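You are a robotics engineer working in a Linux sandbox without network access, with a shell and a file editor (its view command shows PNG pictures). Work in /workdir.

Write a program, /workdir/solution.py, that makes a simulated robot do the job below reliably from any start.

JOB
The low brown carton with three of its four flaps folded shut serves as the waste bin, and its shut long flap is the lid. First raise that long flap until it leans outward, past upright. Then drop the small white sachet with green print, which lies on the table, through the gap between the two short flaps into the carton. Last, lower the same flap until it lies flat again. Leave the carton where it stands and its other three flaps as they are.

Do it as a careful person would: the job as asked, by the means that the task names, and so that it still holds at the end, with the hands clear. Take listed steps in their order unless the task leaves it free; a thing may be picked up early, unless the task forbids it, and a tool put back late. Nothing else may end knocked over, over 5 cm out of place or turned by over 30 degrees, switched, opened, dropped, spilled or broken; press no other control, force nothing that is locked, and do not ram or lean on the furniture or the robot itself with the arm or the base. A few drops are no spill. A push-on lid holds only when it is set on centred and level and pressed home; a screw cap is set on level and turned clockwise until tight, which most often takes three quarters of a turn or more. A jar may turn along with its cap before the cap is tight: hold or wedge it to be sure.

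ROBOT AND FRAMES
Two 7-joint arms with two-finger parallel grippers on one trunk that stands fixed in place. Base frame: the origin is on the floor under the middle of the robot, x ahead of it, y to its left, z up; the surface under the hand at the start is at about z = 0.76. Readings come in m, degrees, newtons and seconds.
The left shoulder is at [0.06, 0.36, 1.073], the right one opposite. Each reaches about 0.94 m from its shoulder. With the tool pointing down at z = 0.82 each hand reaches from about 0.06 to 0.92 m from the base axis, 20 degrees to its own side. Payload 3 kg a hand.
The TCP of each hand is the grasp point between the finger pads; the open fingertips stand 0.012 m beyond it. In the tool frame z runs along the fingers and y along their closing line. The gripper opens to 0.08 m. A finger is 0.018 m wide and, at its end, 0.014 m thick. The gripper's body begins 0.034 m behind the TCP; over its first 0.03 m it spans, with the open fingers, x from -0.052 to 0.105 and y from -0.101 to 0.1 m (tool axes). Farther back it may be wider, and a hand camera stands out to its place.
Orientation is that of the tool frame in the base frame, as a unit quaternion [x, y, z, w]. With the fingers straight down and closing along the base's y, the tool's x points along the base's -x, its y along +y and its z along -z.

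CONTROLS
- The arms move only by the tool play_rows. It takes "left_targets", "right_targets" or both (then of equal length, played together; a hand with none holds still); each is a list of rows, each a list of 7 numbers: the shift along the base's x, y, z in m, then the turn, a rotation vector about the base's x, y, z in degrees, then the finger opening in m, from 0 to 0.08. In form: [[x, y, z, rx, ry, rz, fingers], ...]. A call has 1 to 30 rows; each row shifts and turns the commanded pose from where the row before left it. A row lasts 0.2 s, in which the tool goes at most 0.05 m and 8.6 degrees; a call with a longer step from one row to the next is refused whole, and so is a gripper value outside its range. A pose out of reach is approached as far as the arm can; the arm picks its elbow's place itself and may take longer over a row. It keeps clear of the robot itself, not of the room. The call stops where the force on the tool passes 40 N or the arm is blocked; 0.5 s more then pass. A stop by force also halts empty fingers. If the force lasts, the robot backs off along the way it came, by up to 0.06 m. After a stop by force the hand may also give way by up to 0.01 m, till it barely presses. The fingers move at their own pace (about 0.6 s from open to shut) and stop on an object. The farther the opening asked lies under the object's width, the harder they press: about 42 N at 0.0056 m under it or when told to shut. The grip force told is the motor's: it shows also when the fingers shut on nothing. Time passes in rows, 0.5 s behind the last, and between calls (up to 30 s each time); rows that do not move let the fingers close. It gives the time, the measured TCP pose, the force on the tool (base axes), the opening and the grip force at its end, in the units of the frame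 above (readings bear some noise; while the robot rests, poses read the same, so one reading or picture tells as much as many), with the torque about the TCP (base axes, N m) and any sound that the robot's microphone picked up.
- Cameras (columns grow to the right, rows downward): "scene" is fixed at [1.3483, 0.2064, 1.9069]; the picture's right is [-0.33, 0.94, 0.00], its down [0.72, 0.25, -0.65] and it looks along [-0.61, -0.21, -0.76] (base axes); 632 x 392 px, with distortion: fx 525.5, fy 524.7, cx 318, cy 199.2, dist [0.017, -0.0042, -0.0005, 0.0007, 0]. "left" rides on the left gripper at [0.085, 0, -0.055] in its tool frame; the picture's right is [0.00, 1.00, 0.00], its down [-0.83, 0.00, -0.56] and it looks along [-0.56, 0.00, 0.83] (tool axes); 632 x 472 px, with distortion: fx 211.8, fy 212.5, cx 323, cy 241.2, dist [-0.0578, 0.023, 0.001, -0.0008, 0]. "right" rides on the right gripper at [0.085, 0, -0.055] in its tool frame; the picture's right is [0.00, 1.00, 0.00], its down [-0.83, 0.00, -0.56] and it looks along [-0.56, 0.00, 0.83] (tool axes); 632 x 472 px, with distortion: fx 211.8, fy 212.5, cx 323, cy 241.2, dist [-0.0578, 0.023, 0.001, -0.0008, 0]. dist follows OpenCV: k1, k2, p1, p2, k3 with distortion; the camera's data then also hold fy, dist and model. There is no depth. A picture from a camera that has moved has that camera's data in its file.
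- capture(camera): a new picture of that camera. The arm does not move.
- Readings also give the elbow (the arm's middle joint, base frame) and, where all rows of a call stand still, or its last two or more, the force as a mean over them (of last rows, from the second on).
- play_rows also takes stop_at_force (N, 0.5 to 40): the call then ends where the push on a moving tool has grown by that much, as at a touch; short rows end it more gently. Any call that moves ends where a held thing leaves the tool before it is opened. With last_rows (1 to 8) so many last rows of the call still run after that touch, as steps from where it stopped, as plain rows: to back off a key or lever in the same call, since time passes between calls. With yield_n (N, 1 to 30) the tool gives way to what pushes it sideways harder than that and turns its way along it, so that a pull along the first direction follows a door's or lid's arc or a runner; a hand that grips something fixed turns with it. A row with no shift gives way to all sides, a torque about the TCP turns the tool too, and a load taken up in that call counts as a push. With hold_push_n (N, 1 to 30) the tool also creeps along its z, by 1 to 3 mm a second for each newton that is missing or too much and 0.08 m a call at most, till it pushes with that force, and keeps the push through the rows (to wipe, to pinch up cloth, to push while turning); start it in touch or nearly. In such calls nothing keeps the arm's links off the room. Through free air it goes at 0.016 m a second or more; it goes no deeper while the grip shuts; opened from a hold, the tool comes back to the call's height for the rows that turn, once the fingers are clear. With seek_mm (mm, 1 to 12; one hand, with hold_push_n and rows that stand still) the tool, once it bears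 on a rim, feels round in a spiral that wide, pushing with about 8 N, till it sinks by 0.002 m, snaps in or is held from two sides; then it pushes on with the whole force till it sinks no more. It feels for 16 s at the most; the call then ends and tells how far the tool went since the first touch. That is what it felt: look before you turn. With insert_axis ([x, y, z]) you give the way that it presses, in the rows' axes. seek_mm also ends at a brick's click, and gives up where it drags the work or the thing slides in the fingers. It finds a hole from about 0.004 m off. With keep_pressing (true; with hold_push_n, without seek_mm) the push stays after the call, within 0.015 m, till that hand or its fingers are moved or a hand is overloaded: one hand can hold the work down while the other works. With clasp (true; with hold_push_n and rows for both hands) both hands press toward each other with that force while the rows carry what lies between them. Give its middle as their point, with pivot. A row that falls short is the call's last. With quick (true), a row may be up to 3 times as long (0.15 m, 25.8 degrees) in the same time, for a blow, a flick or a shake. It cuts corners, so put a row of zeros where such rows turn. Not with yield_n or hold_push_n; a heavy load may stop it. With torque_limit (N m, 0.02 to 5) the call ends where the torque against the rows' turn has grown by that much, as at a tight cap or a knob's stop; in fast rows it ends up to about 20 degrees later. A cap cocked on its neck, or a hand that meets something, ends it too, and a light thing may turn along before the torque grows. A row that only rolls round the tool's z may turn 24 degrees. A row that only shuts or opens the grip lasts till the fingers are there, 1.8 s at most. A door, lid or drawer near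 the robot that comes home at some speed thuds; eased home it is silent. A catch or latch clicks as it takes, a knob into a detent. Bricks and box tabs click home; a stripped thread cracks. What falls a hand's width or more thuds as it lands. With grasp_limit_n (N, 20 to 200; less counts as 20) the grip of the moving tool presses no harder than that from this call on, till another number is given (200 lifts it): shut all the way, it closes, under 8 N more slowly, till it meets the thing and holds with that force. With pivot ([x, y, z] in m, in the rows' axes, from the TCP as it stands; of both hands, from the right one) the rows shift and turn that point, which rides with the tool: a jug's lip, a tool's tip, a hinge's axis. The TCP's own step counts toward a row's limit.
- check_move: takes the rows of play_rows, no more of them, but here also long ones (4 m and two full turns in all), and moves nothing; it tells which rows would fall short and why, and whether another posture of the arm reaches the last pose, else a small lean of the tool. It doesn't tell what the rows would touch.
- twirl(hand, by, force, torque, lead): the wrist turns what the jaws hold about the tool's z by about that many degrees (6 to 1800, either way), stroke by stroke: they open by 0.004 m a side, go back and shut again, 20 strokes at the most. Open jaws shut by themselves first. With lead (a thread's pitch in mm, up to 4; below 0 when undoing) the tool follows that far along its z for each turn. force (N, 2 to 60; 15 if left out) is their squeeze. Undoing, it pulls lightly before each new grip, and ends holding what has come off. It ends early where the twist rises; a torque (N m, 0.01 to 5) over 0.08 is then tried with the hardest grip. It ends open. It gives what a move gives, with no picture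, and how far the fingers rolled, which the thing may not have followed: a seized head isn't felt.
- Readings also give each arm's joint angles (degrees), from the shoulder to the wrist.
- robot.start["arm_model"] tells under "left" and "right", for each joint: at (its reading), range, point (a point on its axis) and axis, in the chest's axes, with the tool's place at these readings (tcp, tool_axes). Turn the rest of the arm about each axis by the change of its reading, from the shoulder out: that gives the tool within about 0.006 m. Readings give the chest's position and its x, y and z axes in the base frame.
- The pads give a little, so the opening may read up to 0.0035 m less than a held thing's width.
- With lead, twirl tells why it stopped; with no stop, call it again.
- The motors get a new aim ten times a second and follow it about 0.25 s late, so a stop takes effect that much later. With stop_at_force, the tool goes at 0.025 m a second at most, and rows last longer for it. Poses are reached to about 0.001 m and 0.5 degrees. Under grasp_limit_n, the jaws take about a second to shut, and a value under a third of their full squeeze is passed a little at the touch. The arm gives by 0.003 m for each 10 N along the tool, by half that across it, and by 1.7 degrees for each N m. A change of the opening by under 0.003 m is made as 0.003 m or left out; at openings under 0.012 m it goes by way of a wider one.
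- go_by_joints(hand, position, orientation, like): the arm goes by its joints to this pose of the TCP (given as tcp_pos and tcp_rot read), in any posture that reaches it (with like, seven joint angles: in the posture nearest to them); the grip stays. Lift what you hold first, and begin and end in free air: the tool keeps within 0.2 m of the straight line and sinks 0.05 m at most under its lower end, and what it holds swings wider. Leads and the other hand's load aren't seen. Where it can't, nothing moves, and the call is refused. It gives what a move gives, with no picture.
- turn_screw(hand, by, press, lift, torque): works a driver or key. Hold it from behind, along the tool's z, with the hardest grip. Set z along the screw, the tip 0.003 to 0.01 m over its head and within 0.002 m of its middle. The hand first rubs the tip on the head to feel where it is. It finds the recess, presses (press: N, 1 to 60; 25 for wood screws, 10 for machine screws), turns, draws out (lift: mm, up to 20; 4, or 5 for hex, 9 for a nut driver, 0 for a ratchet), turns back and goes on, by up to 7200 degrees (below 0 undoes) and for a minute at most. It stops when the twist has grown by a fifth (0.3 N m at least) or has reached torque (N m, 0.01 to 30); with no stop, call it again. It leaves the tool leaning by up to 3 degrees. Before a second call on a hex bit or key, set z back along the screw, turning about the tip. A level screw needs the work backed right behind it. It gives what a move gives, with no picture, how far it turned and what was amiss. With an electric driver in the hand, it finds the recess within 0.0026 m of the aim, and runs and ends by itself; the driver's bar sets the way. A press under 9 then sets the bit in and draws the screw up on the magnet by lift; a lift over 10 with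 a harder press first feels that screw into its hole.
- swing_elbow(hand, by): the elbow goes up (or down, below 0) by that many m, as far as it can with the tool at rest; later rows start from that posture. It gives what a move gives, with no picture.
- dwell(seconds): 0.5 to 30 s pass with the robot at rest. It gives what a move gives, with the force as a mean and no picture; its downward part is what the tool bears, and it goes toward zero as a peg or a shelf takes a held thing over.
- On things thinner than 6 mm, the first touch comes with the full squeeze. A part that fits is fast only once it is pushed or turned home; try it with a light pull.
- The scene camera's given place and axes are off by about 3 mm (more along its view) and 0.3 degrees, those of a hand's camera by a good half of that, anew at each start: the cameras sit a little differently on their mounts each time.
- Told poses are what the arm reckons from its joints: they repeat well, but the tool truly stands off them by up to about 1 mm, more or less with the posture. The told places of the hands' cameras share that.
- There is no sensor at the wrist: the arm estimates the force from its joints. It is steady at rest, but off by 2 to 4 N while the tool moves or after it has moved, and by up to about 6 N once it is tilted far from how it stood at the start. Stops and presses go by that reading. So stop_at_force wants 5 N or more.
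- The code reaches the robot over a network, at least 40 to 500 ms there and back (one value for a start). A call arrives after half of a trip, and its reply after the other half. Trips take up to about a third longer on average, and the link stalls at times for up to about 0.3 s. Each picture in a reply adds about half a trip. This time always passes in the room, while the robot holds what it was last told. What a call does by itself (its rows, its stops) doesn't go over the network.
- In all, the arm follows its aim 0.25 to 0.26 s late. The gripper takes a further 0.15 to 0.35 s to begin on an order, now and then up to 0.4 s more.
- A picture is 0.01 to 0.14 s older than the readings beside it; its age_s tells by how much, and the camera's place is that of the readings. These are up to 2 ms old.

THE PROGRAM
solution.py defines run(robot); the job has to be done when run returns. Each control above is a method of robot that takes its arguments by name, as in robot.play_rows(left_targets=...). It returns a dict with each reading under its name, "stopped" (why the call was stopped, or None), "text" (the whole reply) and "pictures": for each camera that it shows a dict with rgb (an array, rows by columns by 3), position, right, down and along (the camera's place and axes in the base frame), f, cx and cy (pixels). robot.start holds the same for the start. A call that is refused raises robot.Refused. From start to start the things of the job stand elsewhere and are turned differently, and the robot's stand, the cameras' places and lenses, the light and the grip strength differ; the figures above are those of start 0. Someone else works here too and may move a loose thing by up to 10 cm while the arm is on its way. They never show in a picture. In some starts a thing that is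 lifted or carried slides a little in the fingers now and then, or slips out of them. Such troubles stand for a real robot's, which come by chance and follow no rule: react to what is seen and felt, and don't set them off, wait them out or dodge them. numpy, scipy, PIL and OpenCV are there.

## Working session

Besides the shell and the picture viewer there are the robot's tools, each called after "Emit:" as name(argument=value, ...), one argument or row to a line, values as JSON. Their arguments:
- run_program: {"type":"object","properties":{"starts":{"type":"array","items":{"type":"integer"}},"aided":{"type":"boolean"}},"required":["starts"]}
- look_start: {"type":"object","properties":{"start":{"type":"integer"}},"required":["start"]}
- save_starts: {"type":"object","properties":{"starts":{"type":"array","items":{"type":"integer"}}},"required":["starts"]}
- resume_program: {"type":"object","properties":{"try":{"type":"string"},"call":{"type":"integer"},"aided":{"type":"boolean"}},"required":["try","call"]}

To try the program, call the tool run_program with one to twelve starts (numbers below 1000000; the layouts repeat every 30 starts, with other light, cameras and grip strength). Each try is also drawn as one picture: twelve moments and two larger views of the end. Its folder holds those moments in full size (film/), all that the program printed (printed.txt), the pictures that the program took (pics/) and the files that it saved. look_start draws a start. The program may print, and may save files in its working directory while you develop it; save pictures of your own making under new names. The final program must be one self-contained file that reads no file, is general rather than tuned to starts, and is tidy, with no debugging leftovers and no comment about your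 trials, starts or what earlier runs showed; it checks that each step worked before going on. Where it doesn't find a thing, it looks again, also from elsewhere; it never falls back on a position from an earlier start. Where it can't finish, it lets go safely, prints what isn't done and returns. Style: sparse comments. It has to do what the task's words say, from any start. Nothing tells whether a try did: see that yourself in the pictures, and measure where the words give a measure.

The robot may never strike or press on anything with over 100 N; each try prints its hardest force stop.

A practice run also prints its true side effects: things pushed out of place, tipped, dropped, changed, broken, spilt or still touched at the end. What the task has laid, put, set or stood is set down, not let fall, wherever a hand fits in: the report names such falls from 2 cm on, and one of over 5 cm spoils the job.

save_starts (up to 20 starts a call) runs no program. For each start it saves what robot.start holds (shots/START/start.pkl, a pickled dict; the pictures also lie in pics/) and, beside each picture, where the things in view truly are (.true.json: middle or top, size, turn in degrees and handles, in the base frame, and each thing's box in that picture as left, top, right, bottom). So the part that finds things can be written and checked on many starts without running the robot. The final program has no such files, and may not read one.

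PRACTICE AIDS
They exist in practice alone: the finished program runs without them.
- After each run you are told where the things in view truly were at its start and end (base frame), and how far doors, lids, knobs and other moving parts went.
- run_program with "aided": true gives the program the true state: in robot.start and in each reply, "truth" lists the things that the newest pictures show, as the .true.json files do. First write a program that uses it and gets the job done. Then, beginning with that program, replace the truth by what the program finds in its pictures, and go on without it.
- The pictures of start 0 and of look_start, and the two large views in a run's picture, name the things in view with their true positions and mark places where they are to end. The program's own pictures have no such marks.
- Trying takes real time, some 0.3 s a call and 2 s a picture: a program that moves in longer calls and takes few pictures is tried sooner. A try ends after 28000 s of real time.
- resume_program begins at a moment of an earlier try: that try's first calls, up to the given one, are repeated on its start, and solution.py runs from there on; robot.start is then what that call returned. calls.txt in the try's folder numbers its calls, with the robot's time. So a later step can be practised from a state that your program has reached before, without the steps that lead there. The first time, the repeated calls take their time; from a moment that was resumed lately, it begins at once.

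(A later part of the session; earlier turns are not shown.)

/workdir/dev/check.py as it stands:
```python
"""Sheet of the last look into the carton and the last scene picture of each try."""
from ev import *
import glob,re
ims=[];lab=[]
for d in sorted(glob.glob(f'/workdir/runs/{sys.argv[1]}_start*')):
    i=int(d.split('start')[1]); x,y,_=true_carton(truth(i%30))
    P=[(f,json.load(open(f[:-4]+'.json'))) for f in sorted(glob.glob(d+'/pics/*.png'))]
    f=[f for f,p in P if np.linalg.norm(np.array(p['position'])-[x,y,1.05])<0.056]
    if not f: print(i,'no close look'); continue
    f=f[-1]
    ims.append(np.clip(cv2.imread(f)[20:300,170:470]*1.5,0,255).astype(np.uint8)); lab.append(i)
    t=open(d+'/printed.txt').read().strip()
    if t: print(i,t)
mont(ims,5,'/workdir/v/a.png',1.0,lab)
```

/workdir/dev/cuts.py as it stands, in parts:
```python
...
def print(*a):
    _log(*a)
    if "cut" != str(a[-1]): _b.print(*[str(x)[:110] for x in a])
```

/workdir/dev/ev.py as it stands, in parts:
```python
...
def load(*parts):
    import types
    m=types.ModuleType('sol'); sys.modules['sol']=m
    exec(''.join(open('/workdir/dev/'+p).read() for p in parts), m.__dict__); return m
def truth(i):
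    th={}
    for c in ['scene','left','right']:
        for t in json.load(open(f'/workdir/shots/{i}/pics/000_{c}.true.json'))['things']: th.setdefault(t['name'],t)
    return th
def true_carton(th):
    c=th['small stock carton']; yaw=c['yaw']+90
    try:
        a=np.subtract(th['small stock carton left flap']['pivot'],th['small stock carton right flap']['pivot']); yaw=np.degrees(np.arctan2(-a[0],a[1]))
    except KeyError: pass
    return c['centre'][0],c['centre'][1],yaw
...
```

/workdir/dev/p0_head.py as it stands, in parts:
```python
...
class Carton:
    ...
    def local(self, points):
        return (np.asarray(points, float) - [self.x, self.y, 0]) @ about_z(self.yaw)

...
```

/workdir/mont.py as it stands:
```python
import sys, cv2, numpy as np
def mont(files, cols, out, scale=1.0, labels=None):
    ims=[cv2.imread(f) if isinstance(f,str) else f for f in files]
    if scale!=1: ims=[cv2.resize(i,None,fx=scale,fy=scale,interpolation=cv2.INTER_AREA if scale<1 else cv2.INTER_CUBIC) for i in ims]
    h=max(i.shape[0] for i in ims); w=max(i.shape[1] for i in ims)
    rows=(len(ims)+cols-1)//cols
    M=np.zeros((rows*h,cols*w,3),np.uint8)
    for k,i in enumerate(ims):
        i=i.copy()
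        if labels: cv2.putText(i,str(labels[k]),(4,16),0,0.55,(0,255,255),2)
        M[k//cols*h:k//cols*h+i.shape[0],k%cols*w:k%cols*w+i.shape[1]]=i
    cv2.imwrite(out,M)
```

View /workdir/v/a.png

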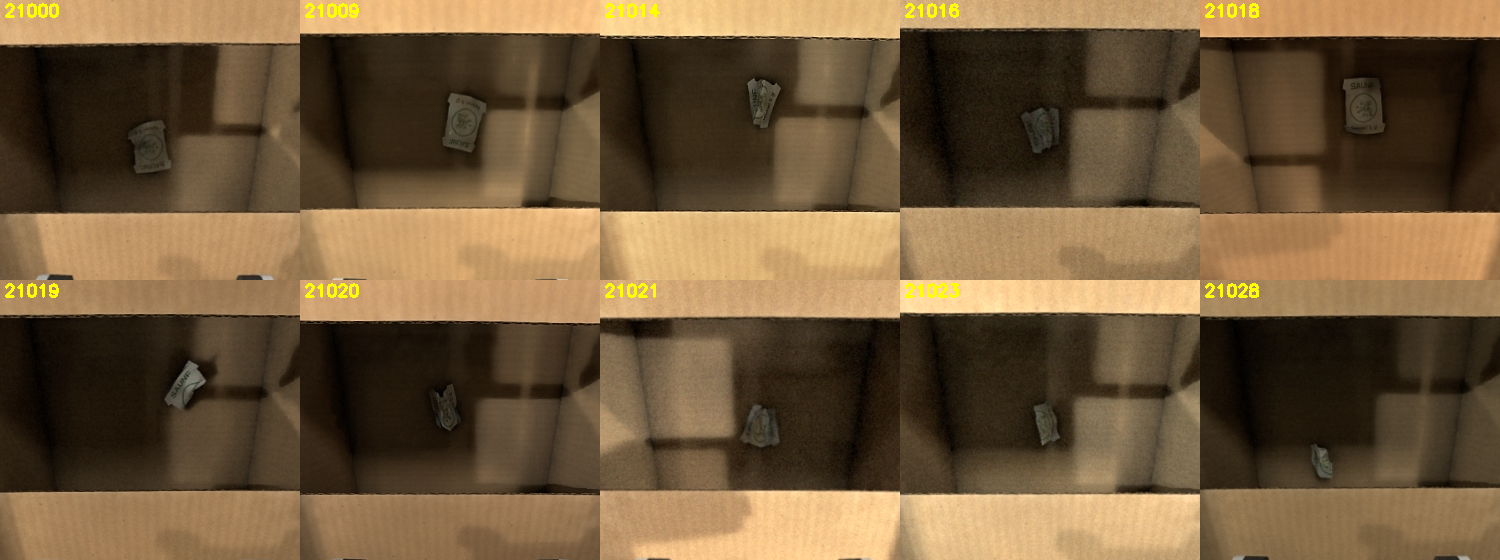

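View /workdir/v/b.png

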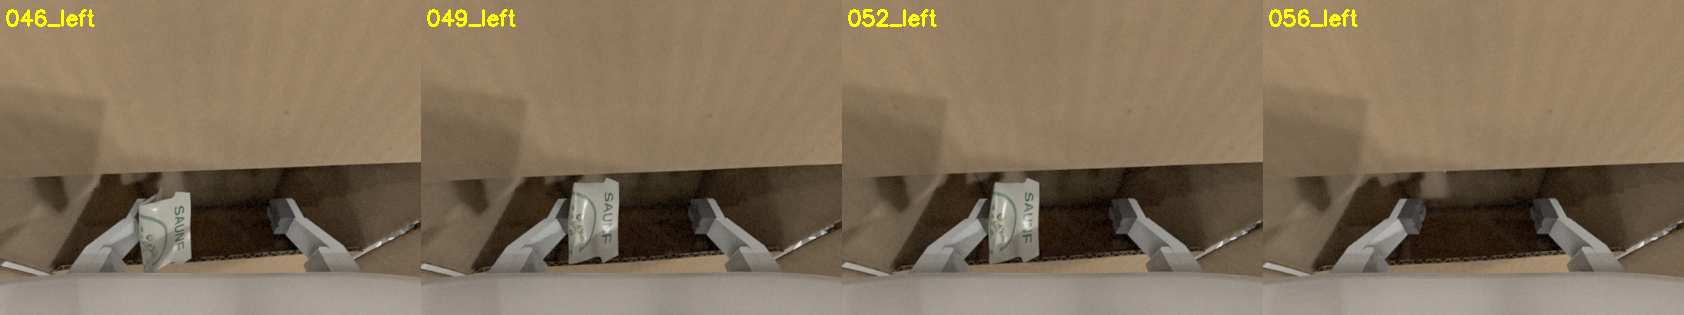

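Emit:
run_program(
  starts=[21006,21008,21010,21011,21012,21013,21024,21026,21027,21029],
)

```text
start 21006: the program ran to its end; ended at 113 s after 51 calls; force stops 0; side effects: none; picture: runs/045_start21006/film.png
truly, at the start (base frame, m): small stock carton back flap middle [0.657, -0.014, 0.912], turned to -90.0 degrees (shut -90.0, open 60.0); fennel sachet middle [0.801, 0.142, 0.763]; small stock carton middle [0.588, -0.009, 0.833], turned -94.0 degrees; small stock carton right flap middle [0.58, -0.127, 0.907], turned to -90.0 degrees (shut -90.0, open 60.0); small stock carton left flap middle [0.596, 0.109, 0.907], turned to -90.0 degrees (shut -90.0, open 60.0); small stock carton front flap middle [0.393, 0.004, 0.946], turned to 60.0 degrees (shut -90.0, open 60.0); small kraft card middle [0.754, 0.478, 0.852], turned -90.0 degrees; thin parcel tape roll middle [0.55, 0.25, 0.778], turned -90.0 degrees; medium kraft card middle [0.773, 0.494, 0.85], turned -81.0 degrees; medium kraft card middle [0.774, 0.496, 0.849], turned -79.0 degrees; medium kraft card middle [0.775, 0.498, 0.848], turned -85.0 degrees; medium kraft card middle [0.771, 0.499, 0.846], turned -79.0 degrees; medium kraft card middle [0.772, 0.494, 0.842], turned -82.0 degrees; medium kraft card middle [0.769, 0.499, 0.841], turned -81.0 degrees; medium kraft card middle [0.771, 0.497, 0.835], turned -82.0 degrees
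truly, at the end (base frame, m): small stock carton back flap middle [0.657, -0.014, 0.912], turned to -90.0 degrees (shut -90.0, open 60.0); small stock carton middle [0.588, -0.009, 0.833], turned -94.0 degrees
truly, parts that move: small stock carton back flap turns from -90 (shut) to 60 (open) degrees: -90 at the start, -90 to 36 on the way, -90 at the end; small stock carton right flap turns from -90 (shut) to 60 (open) degrees: -90 at the start, -90 to -90 on the way, -90 at the end; small stock carton left flap turns from -90 (shut) to 60 (open) degrees: -90 at the start, -90 to -90 on the way, -90 at the end; small stock carton front flap turns from -90 (shut) to 60 (open) degrees: 60 at the start, 60 to 60 on the way, 60 at the end

start 21008: the program ran to its end; ended at 102 s after 52 calls; force stops 0; side effects: none; picture: runs/045_start21008/film.png
truly, at the start (base frame, m): small stock carton back flap middle [0.541, -0.073, 0.912], turned to -90.0 degrees (shut -90.0, open 60.0); fennel sachet middle [0.751, 0.142, 0.763]; small stock carton middle [0.472, -0.072, 0.833], turned -91.0 degrees; small stock carton right flap middle [0.47, -0.19, 0.907], turned to -90.0 degrees (shut -90.0, open 60.0); small stock carton left flap middle [0.474, 0.046, 0.907], turned to -90.0 degrees (shut -90.0, open 60.0); small stock carton front flap middle [0.276, -0.069, 0.946], turned to 60.0 degrees (shut -90.0, open 60.0)
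truly, at the end (base frame, m): small stock carton back flap middle [0.541, -0.073, 0.912], turned to -90.0 degrees (shut -90.0, open 60.0); small stock carton middle [0.472, -0.072, 0.833], turned -91.0 degrees; small stock carton right flap middle [0.47, -0.19, 0.907], turned to -90.0 degrees (shut -90.0, open 60.0)
truly, parts that move: small stock carton back flap turns from -90 (shut) to 60 (open) degrees: -90 at the start, -90 to 36.6 on the way, -90 at the end; small stock carton right flap turns from -90 (shut) to 60 (open) degrees: -90 at the start, -90 to -90 on the way, -90 at the end; small stock carton left flap turns from -90 (shut) to 60 (open) degrees: -90 at the start, -90 to -90 on the way, -90 at the end; small stock carton front flap turns from -90 (shut) to 60 (open) degrees: 60 at the start, 60 to 60 on the way, 60 at the end

start 21010: the program ran to its end; ended at 107 s after 52 calls; force stops 0; side effects: none; picture: runs/045_start21010/film.png
truly, at the start (base frame, m): small stock carton back flap middle [0.597, -0.091, 0.912], turned to -90.0 degrees (shut -90.0, open 60.0); fennel sachet middle [0.801, 0.142, 0.763]; small stock carton middle [0.528, -0.089, 0.833], turned -92.0 degrees; small stock carton right flap middle [0.524, -0.208, 0.907], turned to -90.0 degrees (shut -90.0, open 60.0); small stock carton left flap middle [0.532, 0.029, 0.907], turned to -90.0 degrees (shut -90.0, open 60.0); small stock carton front flap middle [0.332, -0.083, 0.946], turned to 60.0 degrees (shut -90.0, open 60.0)
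truly, at the end (base frame, m): small stock carton back flap middle [0.597, -0.091, 0.912], turned to -90.0 degrees (shut -90.0, open 60.0); small stock carton middle [0.528, -0.089, 0.833], turned -92.0 degrees; small stock carton right flap middle [0.524, -0.208, 0.907], turned to -90.0 degrees (shut -90.0, open 60.0); small stock carton front flap middle [0.332, -0.083, 0.946], turned to 60.0 degrees (shut -90.0, open 60.0)
truly, parts that move: small stock carton back flap turns from -90 (shut) to 60 (open) degrees: -90 at the start, -90 to 35.6 on the way, -90 at the end; small stock carton right flap turns from -90 (shut) to 60 (open) degrees: -90 at the start, -90 to -90 on the way, -90 at the end; small stock carton left flap turns from -90 (shut) to 60 (open) degrees: -90 at the start, -90 to -90 on the way, -90 at the end; small stock carton front flap turns from -90 (shut) to 60 (open) degrees: 60 at the start, 60 to 60 on the way, 60 at the end

start 21011: the program ran to its end; ended at 99 s after 52 calls; force stops 0; side effects: none; picture: runs/045_start21011/film.png
truly, at the start (base frame, m): small stock carton back flap middle [0.594, -0.143, 0.912], turned to -90.0 degrees (shut -90.0, open 60.0); fennel sachet middle [0.801, 0.142, 0.763]; small stock carton middle [0.525, -0.139, 0.833], turned -93.0 degrees; small stock carton left flap middle [0.531, -0.021, 0.907], turned to -90.0 degrees (shut -90.0, open 60.0); small stock carton right flap middle [0.519, -0.257, 0.907], turned to -90.0 degrees (shut -90.0, open 60.0); thin parcel tape roll middle [0.55, 0.25, 0.778], turned -90.0 degrees
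truly, at the end (base frame, m): small stock carton back flap middle [0.594, -0.143, 0.912], turned to -90.0 degrees (shut -90.0, open 60.0); small stock carton middle [0.525, -0.139, 0.833], turned -93.0 degrees; small stock carton right flap middle [0.519, -0.257, 0.907], turned to -90.0 degrees (shut -90.0, open 60.0); small stock carton front flap middle [0.329, -0.129, 0.946], turned to 60.0 degrees (shut -90.0, open 60.0)
truly, parts that move: small stock carton back flap turns from -90 (shut) to 60 (open) degrees: -90 at the start, -90 to 35.5 on the way, -90 at the end; small stock carton left flap turns from -90 (shut) to 60 (open) degrees: -90 at the start, -90 to -90 on the way, -90 at the end; small stock carton right flap turns from -90 (shut) to 60 (open) degrees: -90 at the start, -90 to -90 on the way, -90 at the end; small stock carton front flap turns from -90 (shut) to 60 (open) degrees: 60 at the start, 60 to 60 on the way, 60 at the end

start 21012: the program ran to its end; ended at 105 s after 52 calls; force stops 0; side effects: none; picture: runs/045_start21012/film.png
truly, at the start (base frame, m): small stock carton back flap middle [0.537, -0.119, 0.912], turned to -90.0 degrees (shut -90.0, open 60.0); fennel sachet middle [0.701, 0.142, 0.763]; small stock carton middle [0.468, -0.115, 0.833], turned -93.0 degrees; small stock carton left flap middle [0.475, 0.003, 0.907], turned to -90.0 degrees (shut -90.0, open 60.0); small stock carton right flap middle [0.461, -0.233, 0.907], turned to -90.0 degrees (shut -90.0, open 60.0)
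truly, at the end (base frame, m): small stock carton back flap middle [0.537, -0.119, 0.912], turned to -90.0 degrees (shut -90.0, open 60.0); small stock carton middle [0.468, -0.115, 0.833], turned -93.0 degrees; small stock carton right flap middle [0.461, -0.233, 0.907], turned to -90.0 degrees (shut -90.0, open 60.0); small kraft card middle [0.654, 0.478, 0.852], turned -90.0 degrees; small stock carton front flap middle [0.272, -0.104, 0.946], turned to 60.0 degrees (shut -90.0, open 60.0)
truly, parts that move: small stock carton back flap turns from -90 (shut) to 60 (open) degrees: -90 at the start, -90 to 36.1 on the way, -90 at the end; small stock carton left flap turns from -90 (shut) to 60 (open) degrees: -90 at the start, -90 to -90 on the way, -90 at the end; small stock carton right flap turns from -90 (shut) to 60 (open) degrees: -90 at the start, -90 to -90 on the way, -90 at the end; small stock carton front flap turns from -90 (shut) to 60 (open) degrees: 60 at the start, 60 to 60 on the way, 60 at the end

start 21013: the program ran to its end; ended at 104 s after 52 calls; force stops 0; side effects: none; picture: runs/045_start21013/film.png
truly, at the start (base frame, m): small stock carton back flap middle [0.516, -0.095, 0.912], turned to -90.0 degrees (shut -90.0, open 60.0); fennel sachet middle [0.701, 0.142, 0.763]; small stock carton middle [0.447, -0.102, 0.833], turned -84.0 degrees; small stock carton right flap middle [0.459, -0.22, 0.907], turned to -90.0 degrees (shut -90.0, open 60.0); small stock carton front flap middle [0.252, -0.122, 0.946], turned to 60.0 degrees (shut -90.0, open 60.0); small stock carton left flap middle [0.435, 0.016, 0.907], turned to -90.0 degrees (shut -90.0, open 60.0); thin parcel tape roll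 middle [0.45, 0.25, 0.778], turned -90.0 degrees
truly, at the end (base frame, m): small stock carton back flap middle [0.516, -0.095, 0.912], turned to -90.0 degrees (shut -90.0, open 60.0); small stock carton middle [0.447, -0.102, 0.833], turned -84.0 degrees; small stock carton right flap middle [0.459, -0.22, 0.907], turned to -90.0 degrees (shut -90.0, open 60.0); small stock carton front flap middle [0.252, -0.122, 0.946], turned to 60.0 degrees (shut -90.0, open 60.0); small kraft card middle [0.654, 0.479, 0.852], turned -90.0 degrees
truly, parts that move: small stock carton back flap turns from -90 (shut) to 60 (open) degrees: -90 at the start, -90 to 36.9 on the way, -90 at the end; small stock carton right flap turns from -90 (shut) to 60 (open) degrees: -90 at the start, -90 to -90 on the way, -90 at the end; small stock carton front flap turns from -90 (shut) to 60 (open) degrees: 60 at the start, 60 to 60 on the way, 60 at the end; small stock carton left flap turns from -90 (shut) to 60 (open) degrees: -90 at the start, -90 to -90 on the way, -90 at the end

start 21024: the program ran to its end; ended at 110 s after 52 calls; force stops 0; side effects: none; picture: runs/045_start21024/film.png
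truly, at the start (base frame, m): small stock carton back flap middle [0.559, -0.113, 0.912], turned to -90.0 degrees (shut -90.0, open 60.0); fennel sachet middle [0.751, 0.192, 0.763]; small stock carton middle [0.49, -0.115, 0.833], turned -88.0 degrees; small stock carton right flap middle [0.494, -0.234, 0.907], turned to -90.0 degrees (shut -90.0, open 60.0); small stock carton left flap middle [0.486, 0.003, 0.907], turned to -90.0 degrees (shut -90.0, open 60.0); small stock carton front flap middle [0.294, -0.122, 0.946], turned to 60.0 degrees (shut -90.0, open 60.0)
truly, at the end (base frame, m): small stock carton back flap middle [0.559, -0.113, 0.912], turned to -90.0 degrees (shut -90.0, open 60.0); small stock carton middle [0.49, -0.115, 0.833], turned -88.0 degrees; small stock carton right flap middle [0.494, -0.234, 0.907], turned to -90.0 degrees (shut -90.0, open 60.0); small stock carton front flap middle [0.294, -0.122, 0.946], turned to 60.0 degrees (shut -90.0, open 60.0)
truly, parts that move: small stock carton back flap turns from -90 (shut) to 60 (open) degrees: -90 at the start, -90 to 34.7 on the way, -90 at the end; small stock carton right flap turns from -90 (shut) to 60 (open) degrees: -90 at the start, -90 to -90 on the way, -90 at the end; small stock carton left flap turns from -90 (shut) to 60 (open) degrees: -90 at the start, -90 to -90 on the way, -90 at the end; small stock carton front flap turns from -90 (shut) to 60 (open) degrees: 60 at the start, 60 to 60 on the way, 60 at the end

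start 21026: the program ran to its end; ended at 121 s after 51 calls; force stops 0; side effects: none; picture: runs/045_start21026/film.png
truly, at the start (base frame, m): small stock carton back flap middle [0.539, -0.128, 0.912], turned to -90.0 degrees (shut -90.0, open 60.0); fennel sachet middle [0.701, 0.142, 0.763]; small stock carton middle [0.47, -0.126, 0.833], turned -92.0 degrees; small stock carton right flap middle [0.466, -0.245, 0.907], turned to -90.0 degrees (shut -90.0, open 60.0); small stock carton left flap middle [0.474, -0.008, 0.907], turned to -90.0 degrees (shut -90.0, open 60.0); small stock carton front flap middle [0.274, -0.12, 0.946], turned to 60.0 degrees (shut -90.0, open 60.0)
truly, at the end (base frame, m): small stock carton back flap middle [0.539, -0.128, 0.912], turned to -90.0 degrees (shut -90.0, open 60.0); small stock carton middle [0.47, -0.126, 0.833], turned -92.0 degrees; small stock carton right flap middle [0.466, -0.245, 0.907], turned to -90.0 degrees (shut -90.0, open 60.0); small stock carton front flap middle [0.274, -0.12, 0.946], turned to 60.0 degrees (shut -90.0, open 60.0); small kraft card middle [0.654, 0.478, 0.852], turned -90.0 degrees
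truly, parts that move: small stock carton back flap turns from -90 (shut) to 60 (open) degrees: -90 at the start, -90 to 35.1 on the way, -90 at the end; small stock carton right flap turns from -90 (shut) to 60 (open) degrees: -90 at the start, -90 to -90 on the way, -90 at the end; small stock carton left flap turns from -90 (shut) to 60 (open) degrees: -90 at the start, -90 to -90 on the way, -90 at the end; small stock carton front flap turns from -90 (shut) to 60 (open) degrees: 60 at the start, 60 to 60 on the way, 60 at the end

start 21027: the program ran to its end; ended at 98 s after 50 calls; force stops 0; side effects: none; picture: runs/045_start21027/film.png
truly, at the start (base frame, m): small stock carton back flap middle [0.659, -0.026, 0.912], turned to -90.0 degrees (shut -90.0, open 60.0); fennel sachet middle [0.801, 0.192, 0.763]; small stock carton middle [0.59, -0.029, 0.833], turned -87.0 degrees; small stock carton right flap middle [0.596, -0.147, 0.907], turned to -90.0 degrees (shut -90.0, open 60.0); small stock carton left flap middle [0.584, 0.089, 0.907], turned to -90.0 degrees (shut -90.0, open 60.0); small stock carton front flap middle [0.394, -0.039, 0.946], turned to 60.0 degrees (shut -90.0, open 60.0); thin parcel tape roll middle [0.55, 0.3, 0.778], turned -90.0 degrees
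truly, at the end (base frame, m): small stock carton back flap middle [0.659, -0.026, 0.912], turned to -90.0 degrees (shut -90.0, open 60.0); small stock carton middle [0.59, -0.029, 0.833], turned -87.0 degrees; small stock carton right flap middle [0.596, -0.147, 0.907], turned to -90.0 degrees (shut -90.0, open 60.0)
truly, parts that move: small stock carton back flap turns from -90 (shut) to 60 (open) degrees: -90 at the start, -90 to 35.9 on the way, -90 at the end; small stock carton right flap turns from -90 (shut) to 60 (open) degrees: -90 at the start, -90 to -90 on the way, -90 at the end; small stock carton left flap turns from -90 (shut) to 60 (open) degrees: -90 at the start, -90 to -90 on the way, -90 at the end; small stock carton front flap turns from -90 (shut) to 60 (open) degrees: 60 at the start, 60 to 60 on the way, 60 at the end

start 21029: the program ran to its end; ended at 100 s after 51 calls; force stops 0; side effects: none; picture: runs/045_start21029/film.png
truly, at the start (base frame, m): small stock carton back flap middle [0.66, 0.009, 0.912], turned to -90.0 degrees (shut -90.0, open 60.0); fennel sachet middle [0.801, 0.192, 0.763]; small stock carton middle [0.591, 0.014, 0.833], turned -94.0 degrees; small stock carton right flap middle [0.583, -0.104, 0.907], turned to -90.0 degrees (shut -90.0, open 60.0); small stock carton left flap middle [0.599, 0.132, 0.907], turned to -90.0 degrees (shut -90.0, open 60.0); thin parcel tape roll middle [0.55, 0.3, 0.778], turned -90.0 degrees; small stock carton front flap middle [0.396, 0.027, 0.946], turned to 60.0 degrees (shut -90.0, open 60.0); small kraft card middle [0.754, 0.528, 0.852], turned -90.0 degrees
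truly, at the end (base frame, m): small stock carton back flap middle [0.66, 0.009, 0.912], turned to -90.0 degrees (shut -90.0, open 60.0); small stock carton middle [0.591, 0.014, 0.833], turned -94.0 degrees
truly, parts that move: small stock carton back flap turns from -90 (shut) to 60 (open) degrees: -90 at the start, -90 to 37 on the way, -90 at the end; small stock carton right flap turns from -90 (shut) to 60 (open) degrees: -90 at the start, -90 to -90 on the way, -90 at the end; small stock carton left flap turns from -90 (shut) to 60 (open) degrees: -90 at the start, -90 to -90 on the way, -90 at the end; small stock carton front flap turns from -90 (shut) to 60 (open) degrees: 60 at the start, 60 to 60 on the way, 60 at the end
```

```bash
cd /workdir/dev; python3 check.py 045; md5sum ../solution.py final_v6.py ../runs/04[345]_*/solution.py | cut -c1-32 | sort | uniq -c; echo "finger-check pictures per try (more than 1 = hang-up):"; python3 - <<'E'
from ev import *
import glob,os,collections
A=np.array([[0,1,0],[-0.83,0,-0.56],[-0.56,0,0.83]]); A/=np.linalg.norm(A,axis=1,keepdims=True)
S=load('p0_head.py'); n=collections.Counter()
for d in sorted(glob.glob('/workdir/runs/04[345]_start*')):
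    i=int(d.split('start')[1]); c=S.Carton(*true_carton(truth(i%30)),35.0)
    for f in glob.glob(d+'/pics/*t.json'):
        p=json.load(open(f)); T=np.array([p[k] for k in('right','down','along')]).T@A
        l=c.local(np.array(p['position'])-T@[0.085,0,-0.055])
        n[i]+= abs(l[0])<0.05 and abs(l[1])<0.045 and l[2]<0.92
print(len(n),{k:int(v) for k,v in n.items() if v!=1})
E
grep -nE "open\(|truth|pickle|imwrite|TODO|trial|\bstart [0-9]" ../solution.py; grep -n "print(" ../solution.py; grep -n "#" ../solution.py | cut -c1-170
```

```text
     32 a826a11c17ae86eb2e303cc68cef5167
finger-check pictures per try (more than 1 = hang-up):
30 {21019: 4}
298:        trial = replace(carton, lid=angle)
299:        face = trial.world(on_flap(angle, r, v))
302:        scores.append(edge_fit(views, trial, flap_lines(angle, 1))(trial, 2.0) + 0.3 * brown)
1096:            print("Setback:", trouble)
1101:            print("The sachet was let go in the gap, but could not be seen inside the carton.")
1105:    print("Not done:", job.undone())
11:# Carton frame: u runs toward the lid's hinge, v along it, z is the height above the floor.
15:SHUT, LEANING, RAISED, LOOSE_FLAP = -90.0, 15.0, 35.0, 60.0  # degrees outward from upright
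329:    at: np.ndarray  # under its middle, on what it lies on
330:    yaw: float  # of its long side
373:            pale = 0.4 * pale - 2.1 * warmth  # lit card can be as bright as a sachet in shadow
384:                score -= 0.5 * brown[ring].mean()  # white tape on card looks much alike
415:# A pose is [x, y, z, lean about x, lean about y, yaw]: the downward tool is yawed, then leant.
418:HOVER = 0.008  # fingertips over the ground before they feel for it
419:LID_DEPTH = 0.025  # how far a finger reaches past the lid's edge
420:FOLD_LIMIT, EASY_STRETCH, STRETCH_LIMIT = 0.235, 0.705, 0.714  # shoulder to wrist
794:        self.trail, self.refuted = [], []  # where the sachet has lately been, and where it proved not to be
871:            return 0 if self.held is None else sachet.score + 0.1  # dim, but nothing else in there is pale
968:        # Jaws that read as empty may still pinch a thin edge, so the camera decides.
```

View /workdir/v/a.png

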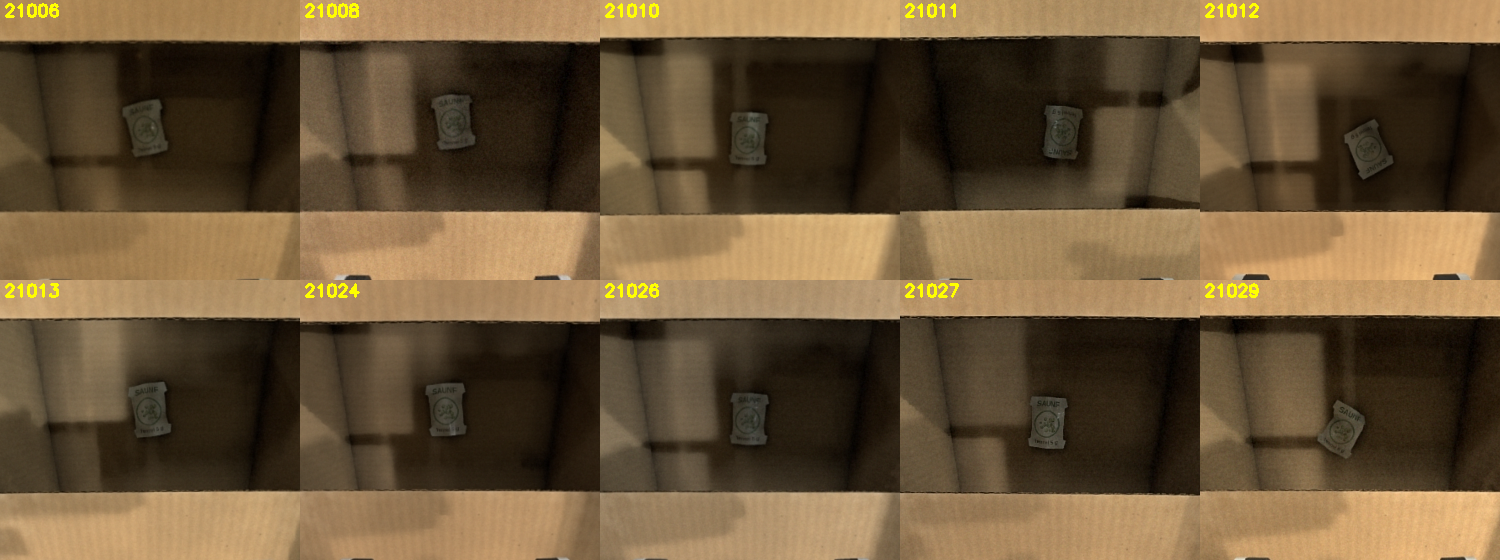

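View /workdir/runs/045_start21029/film.png

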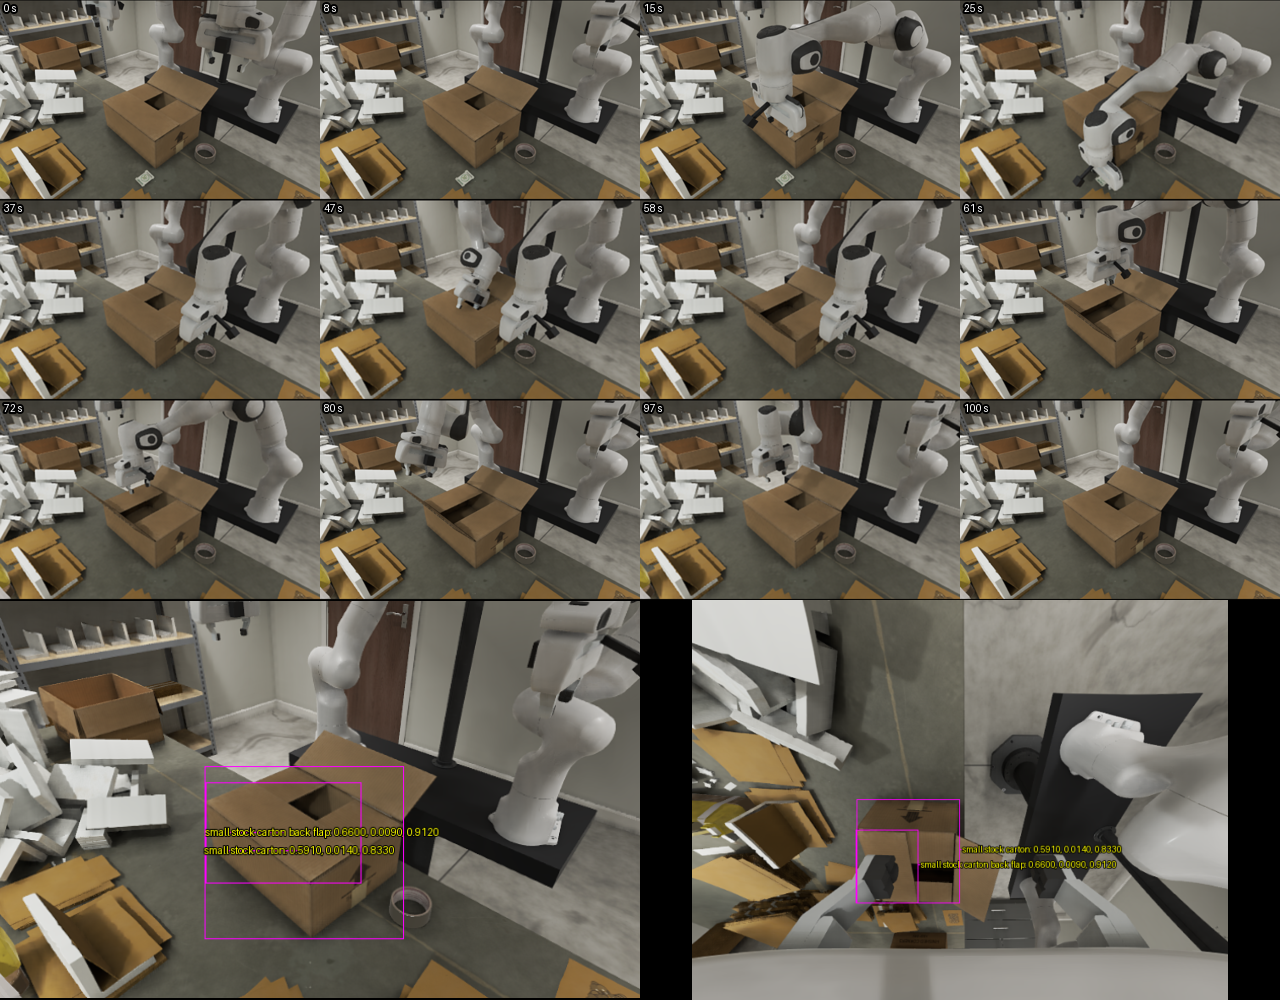

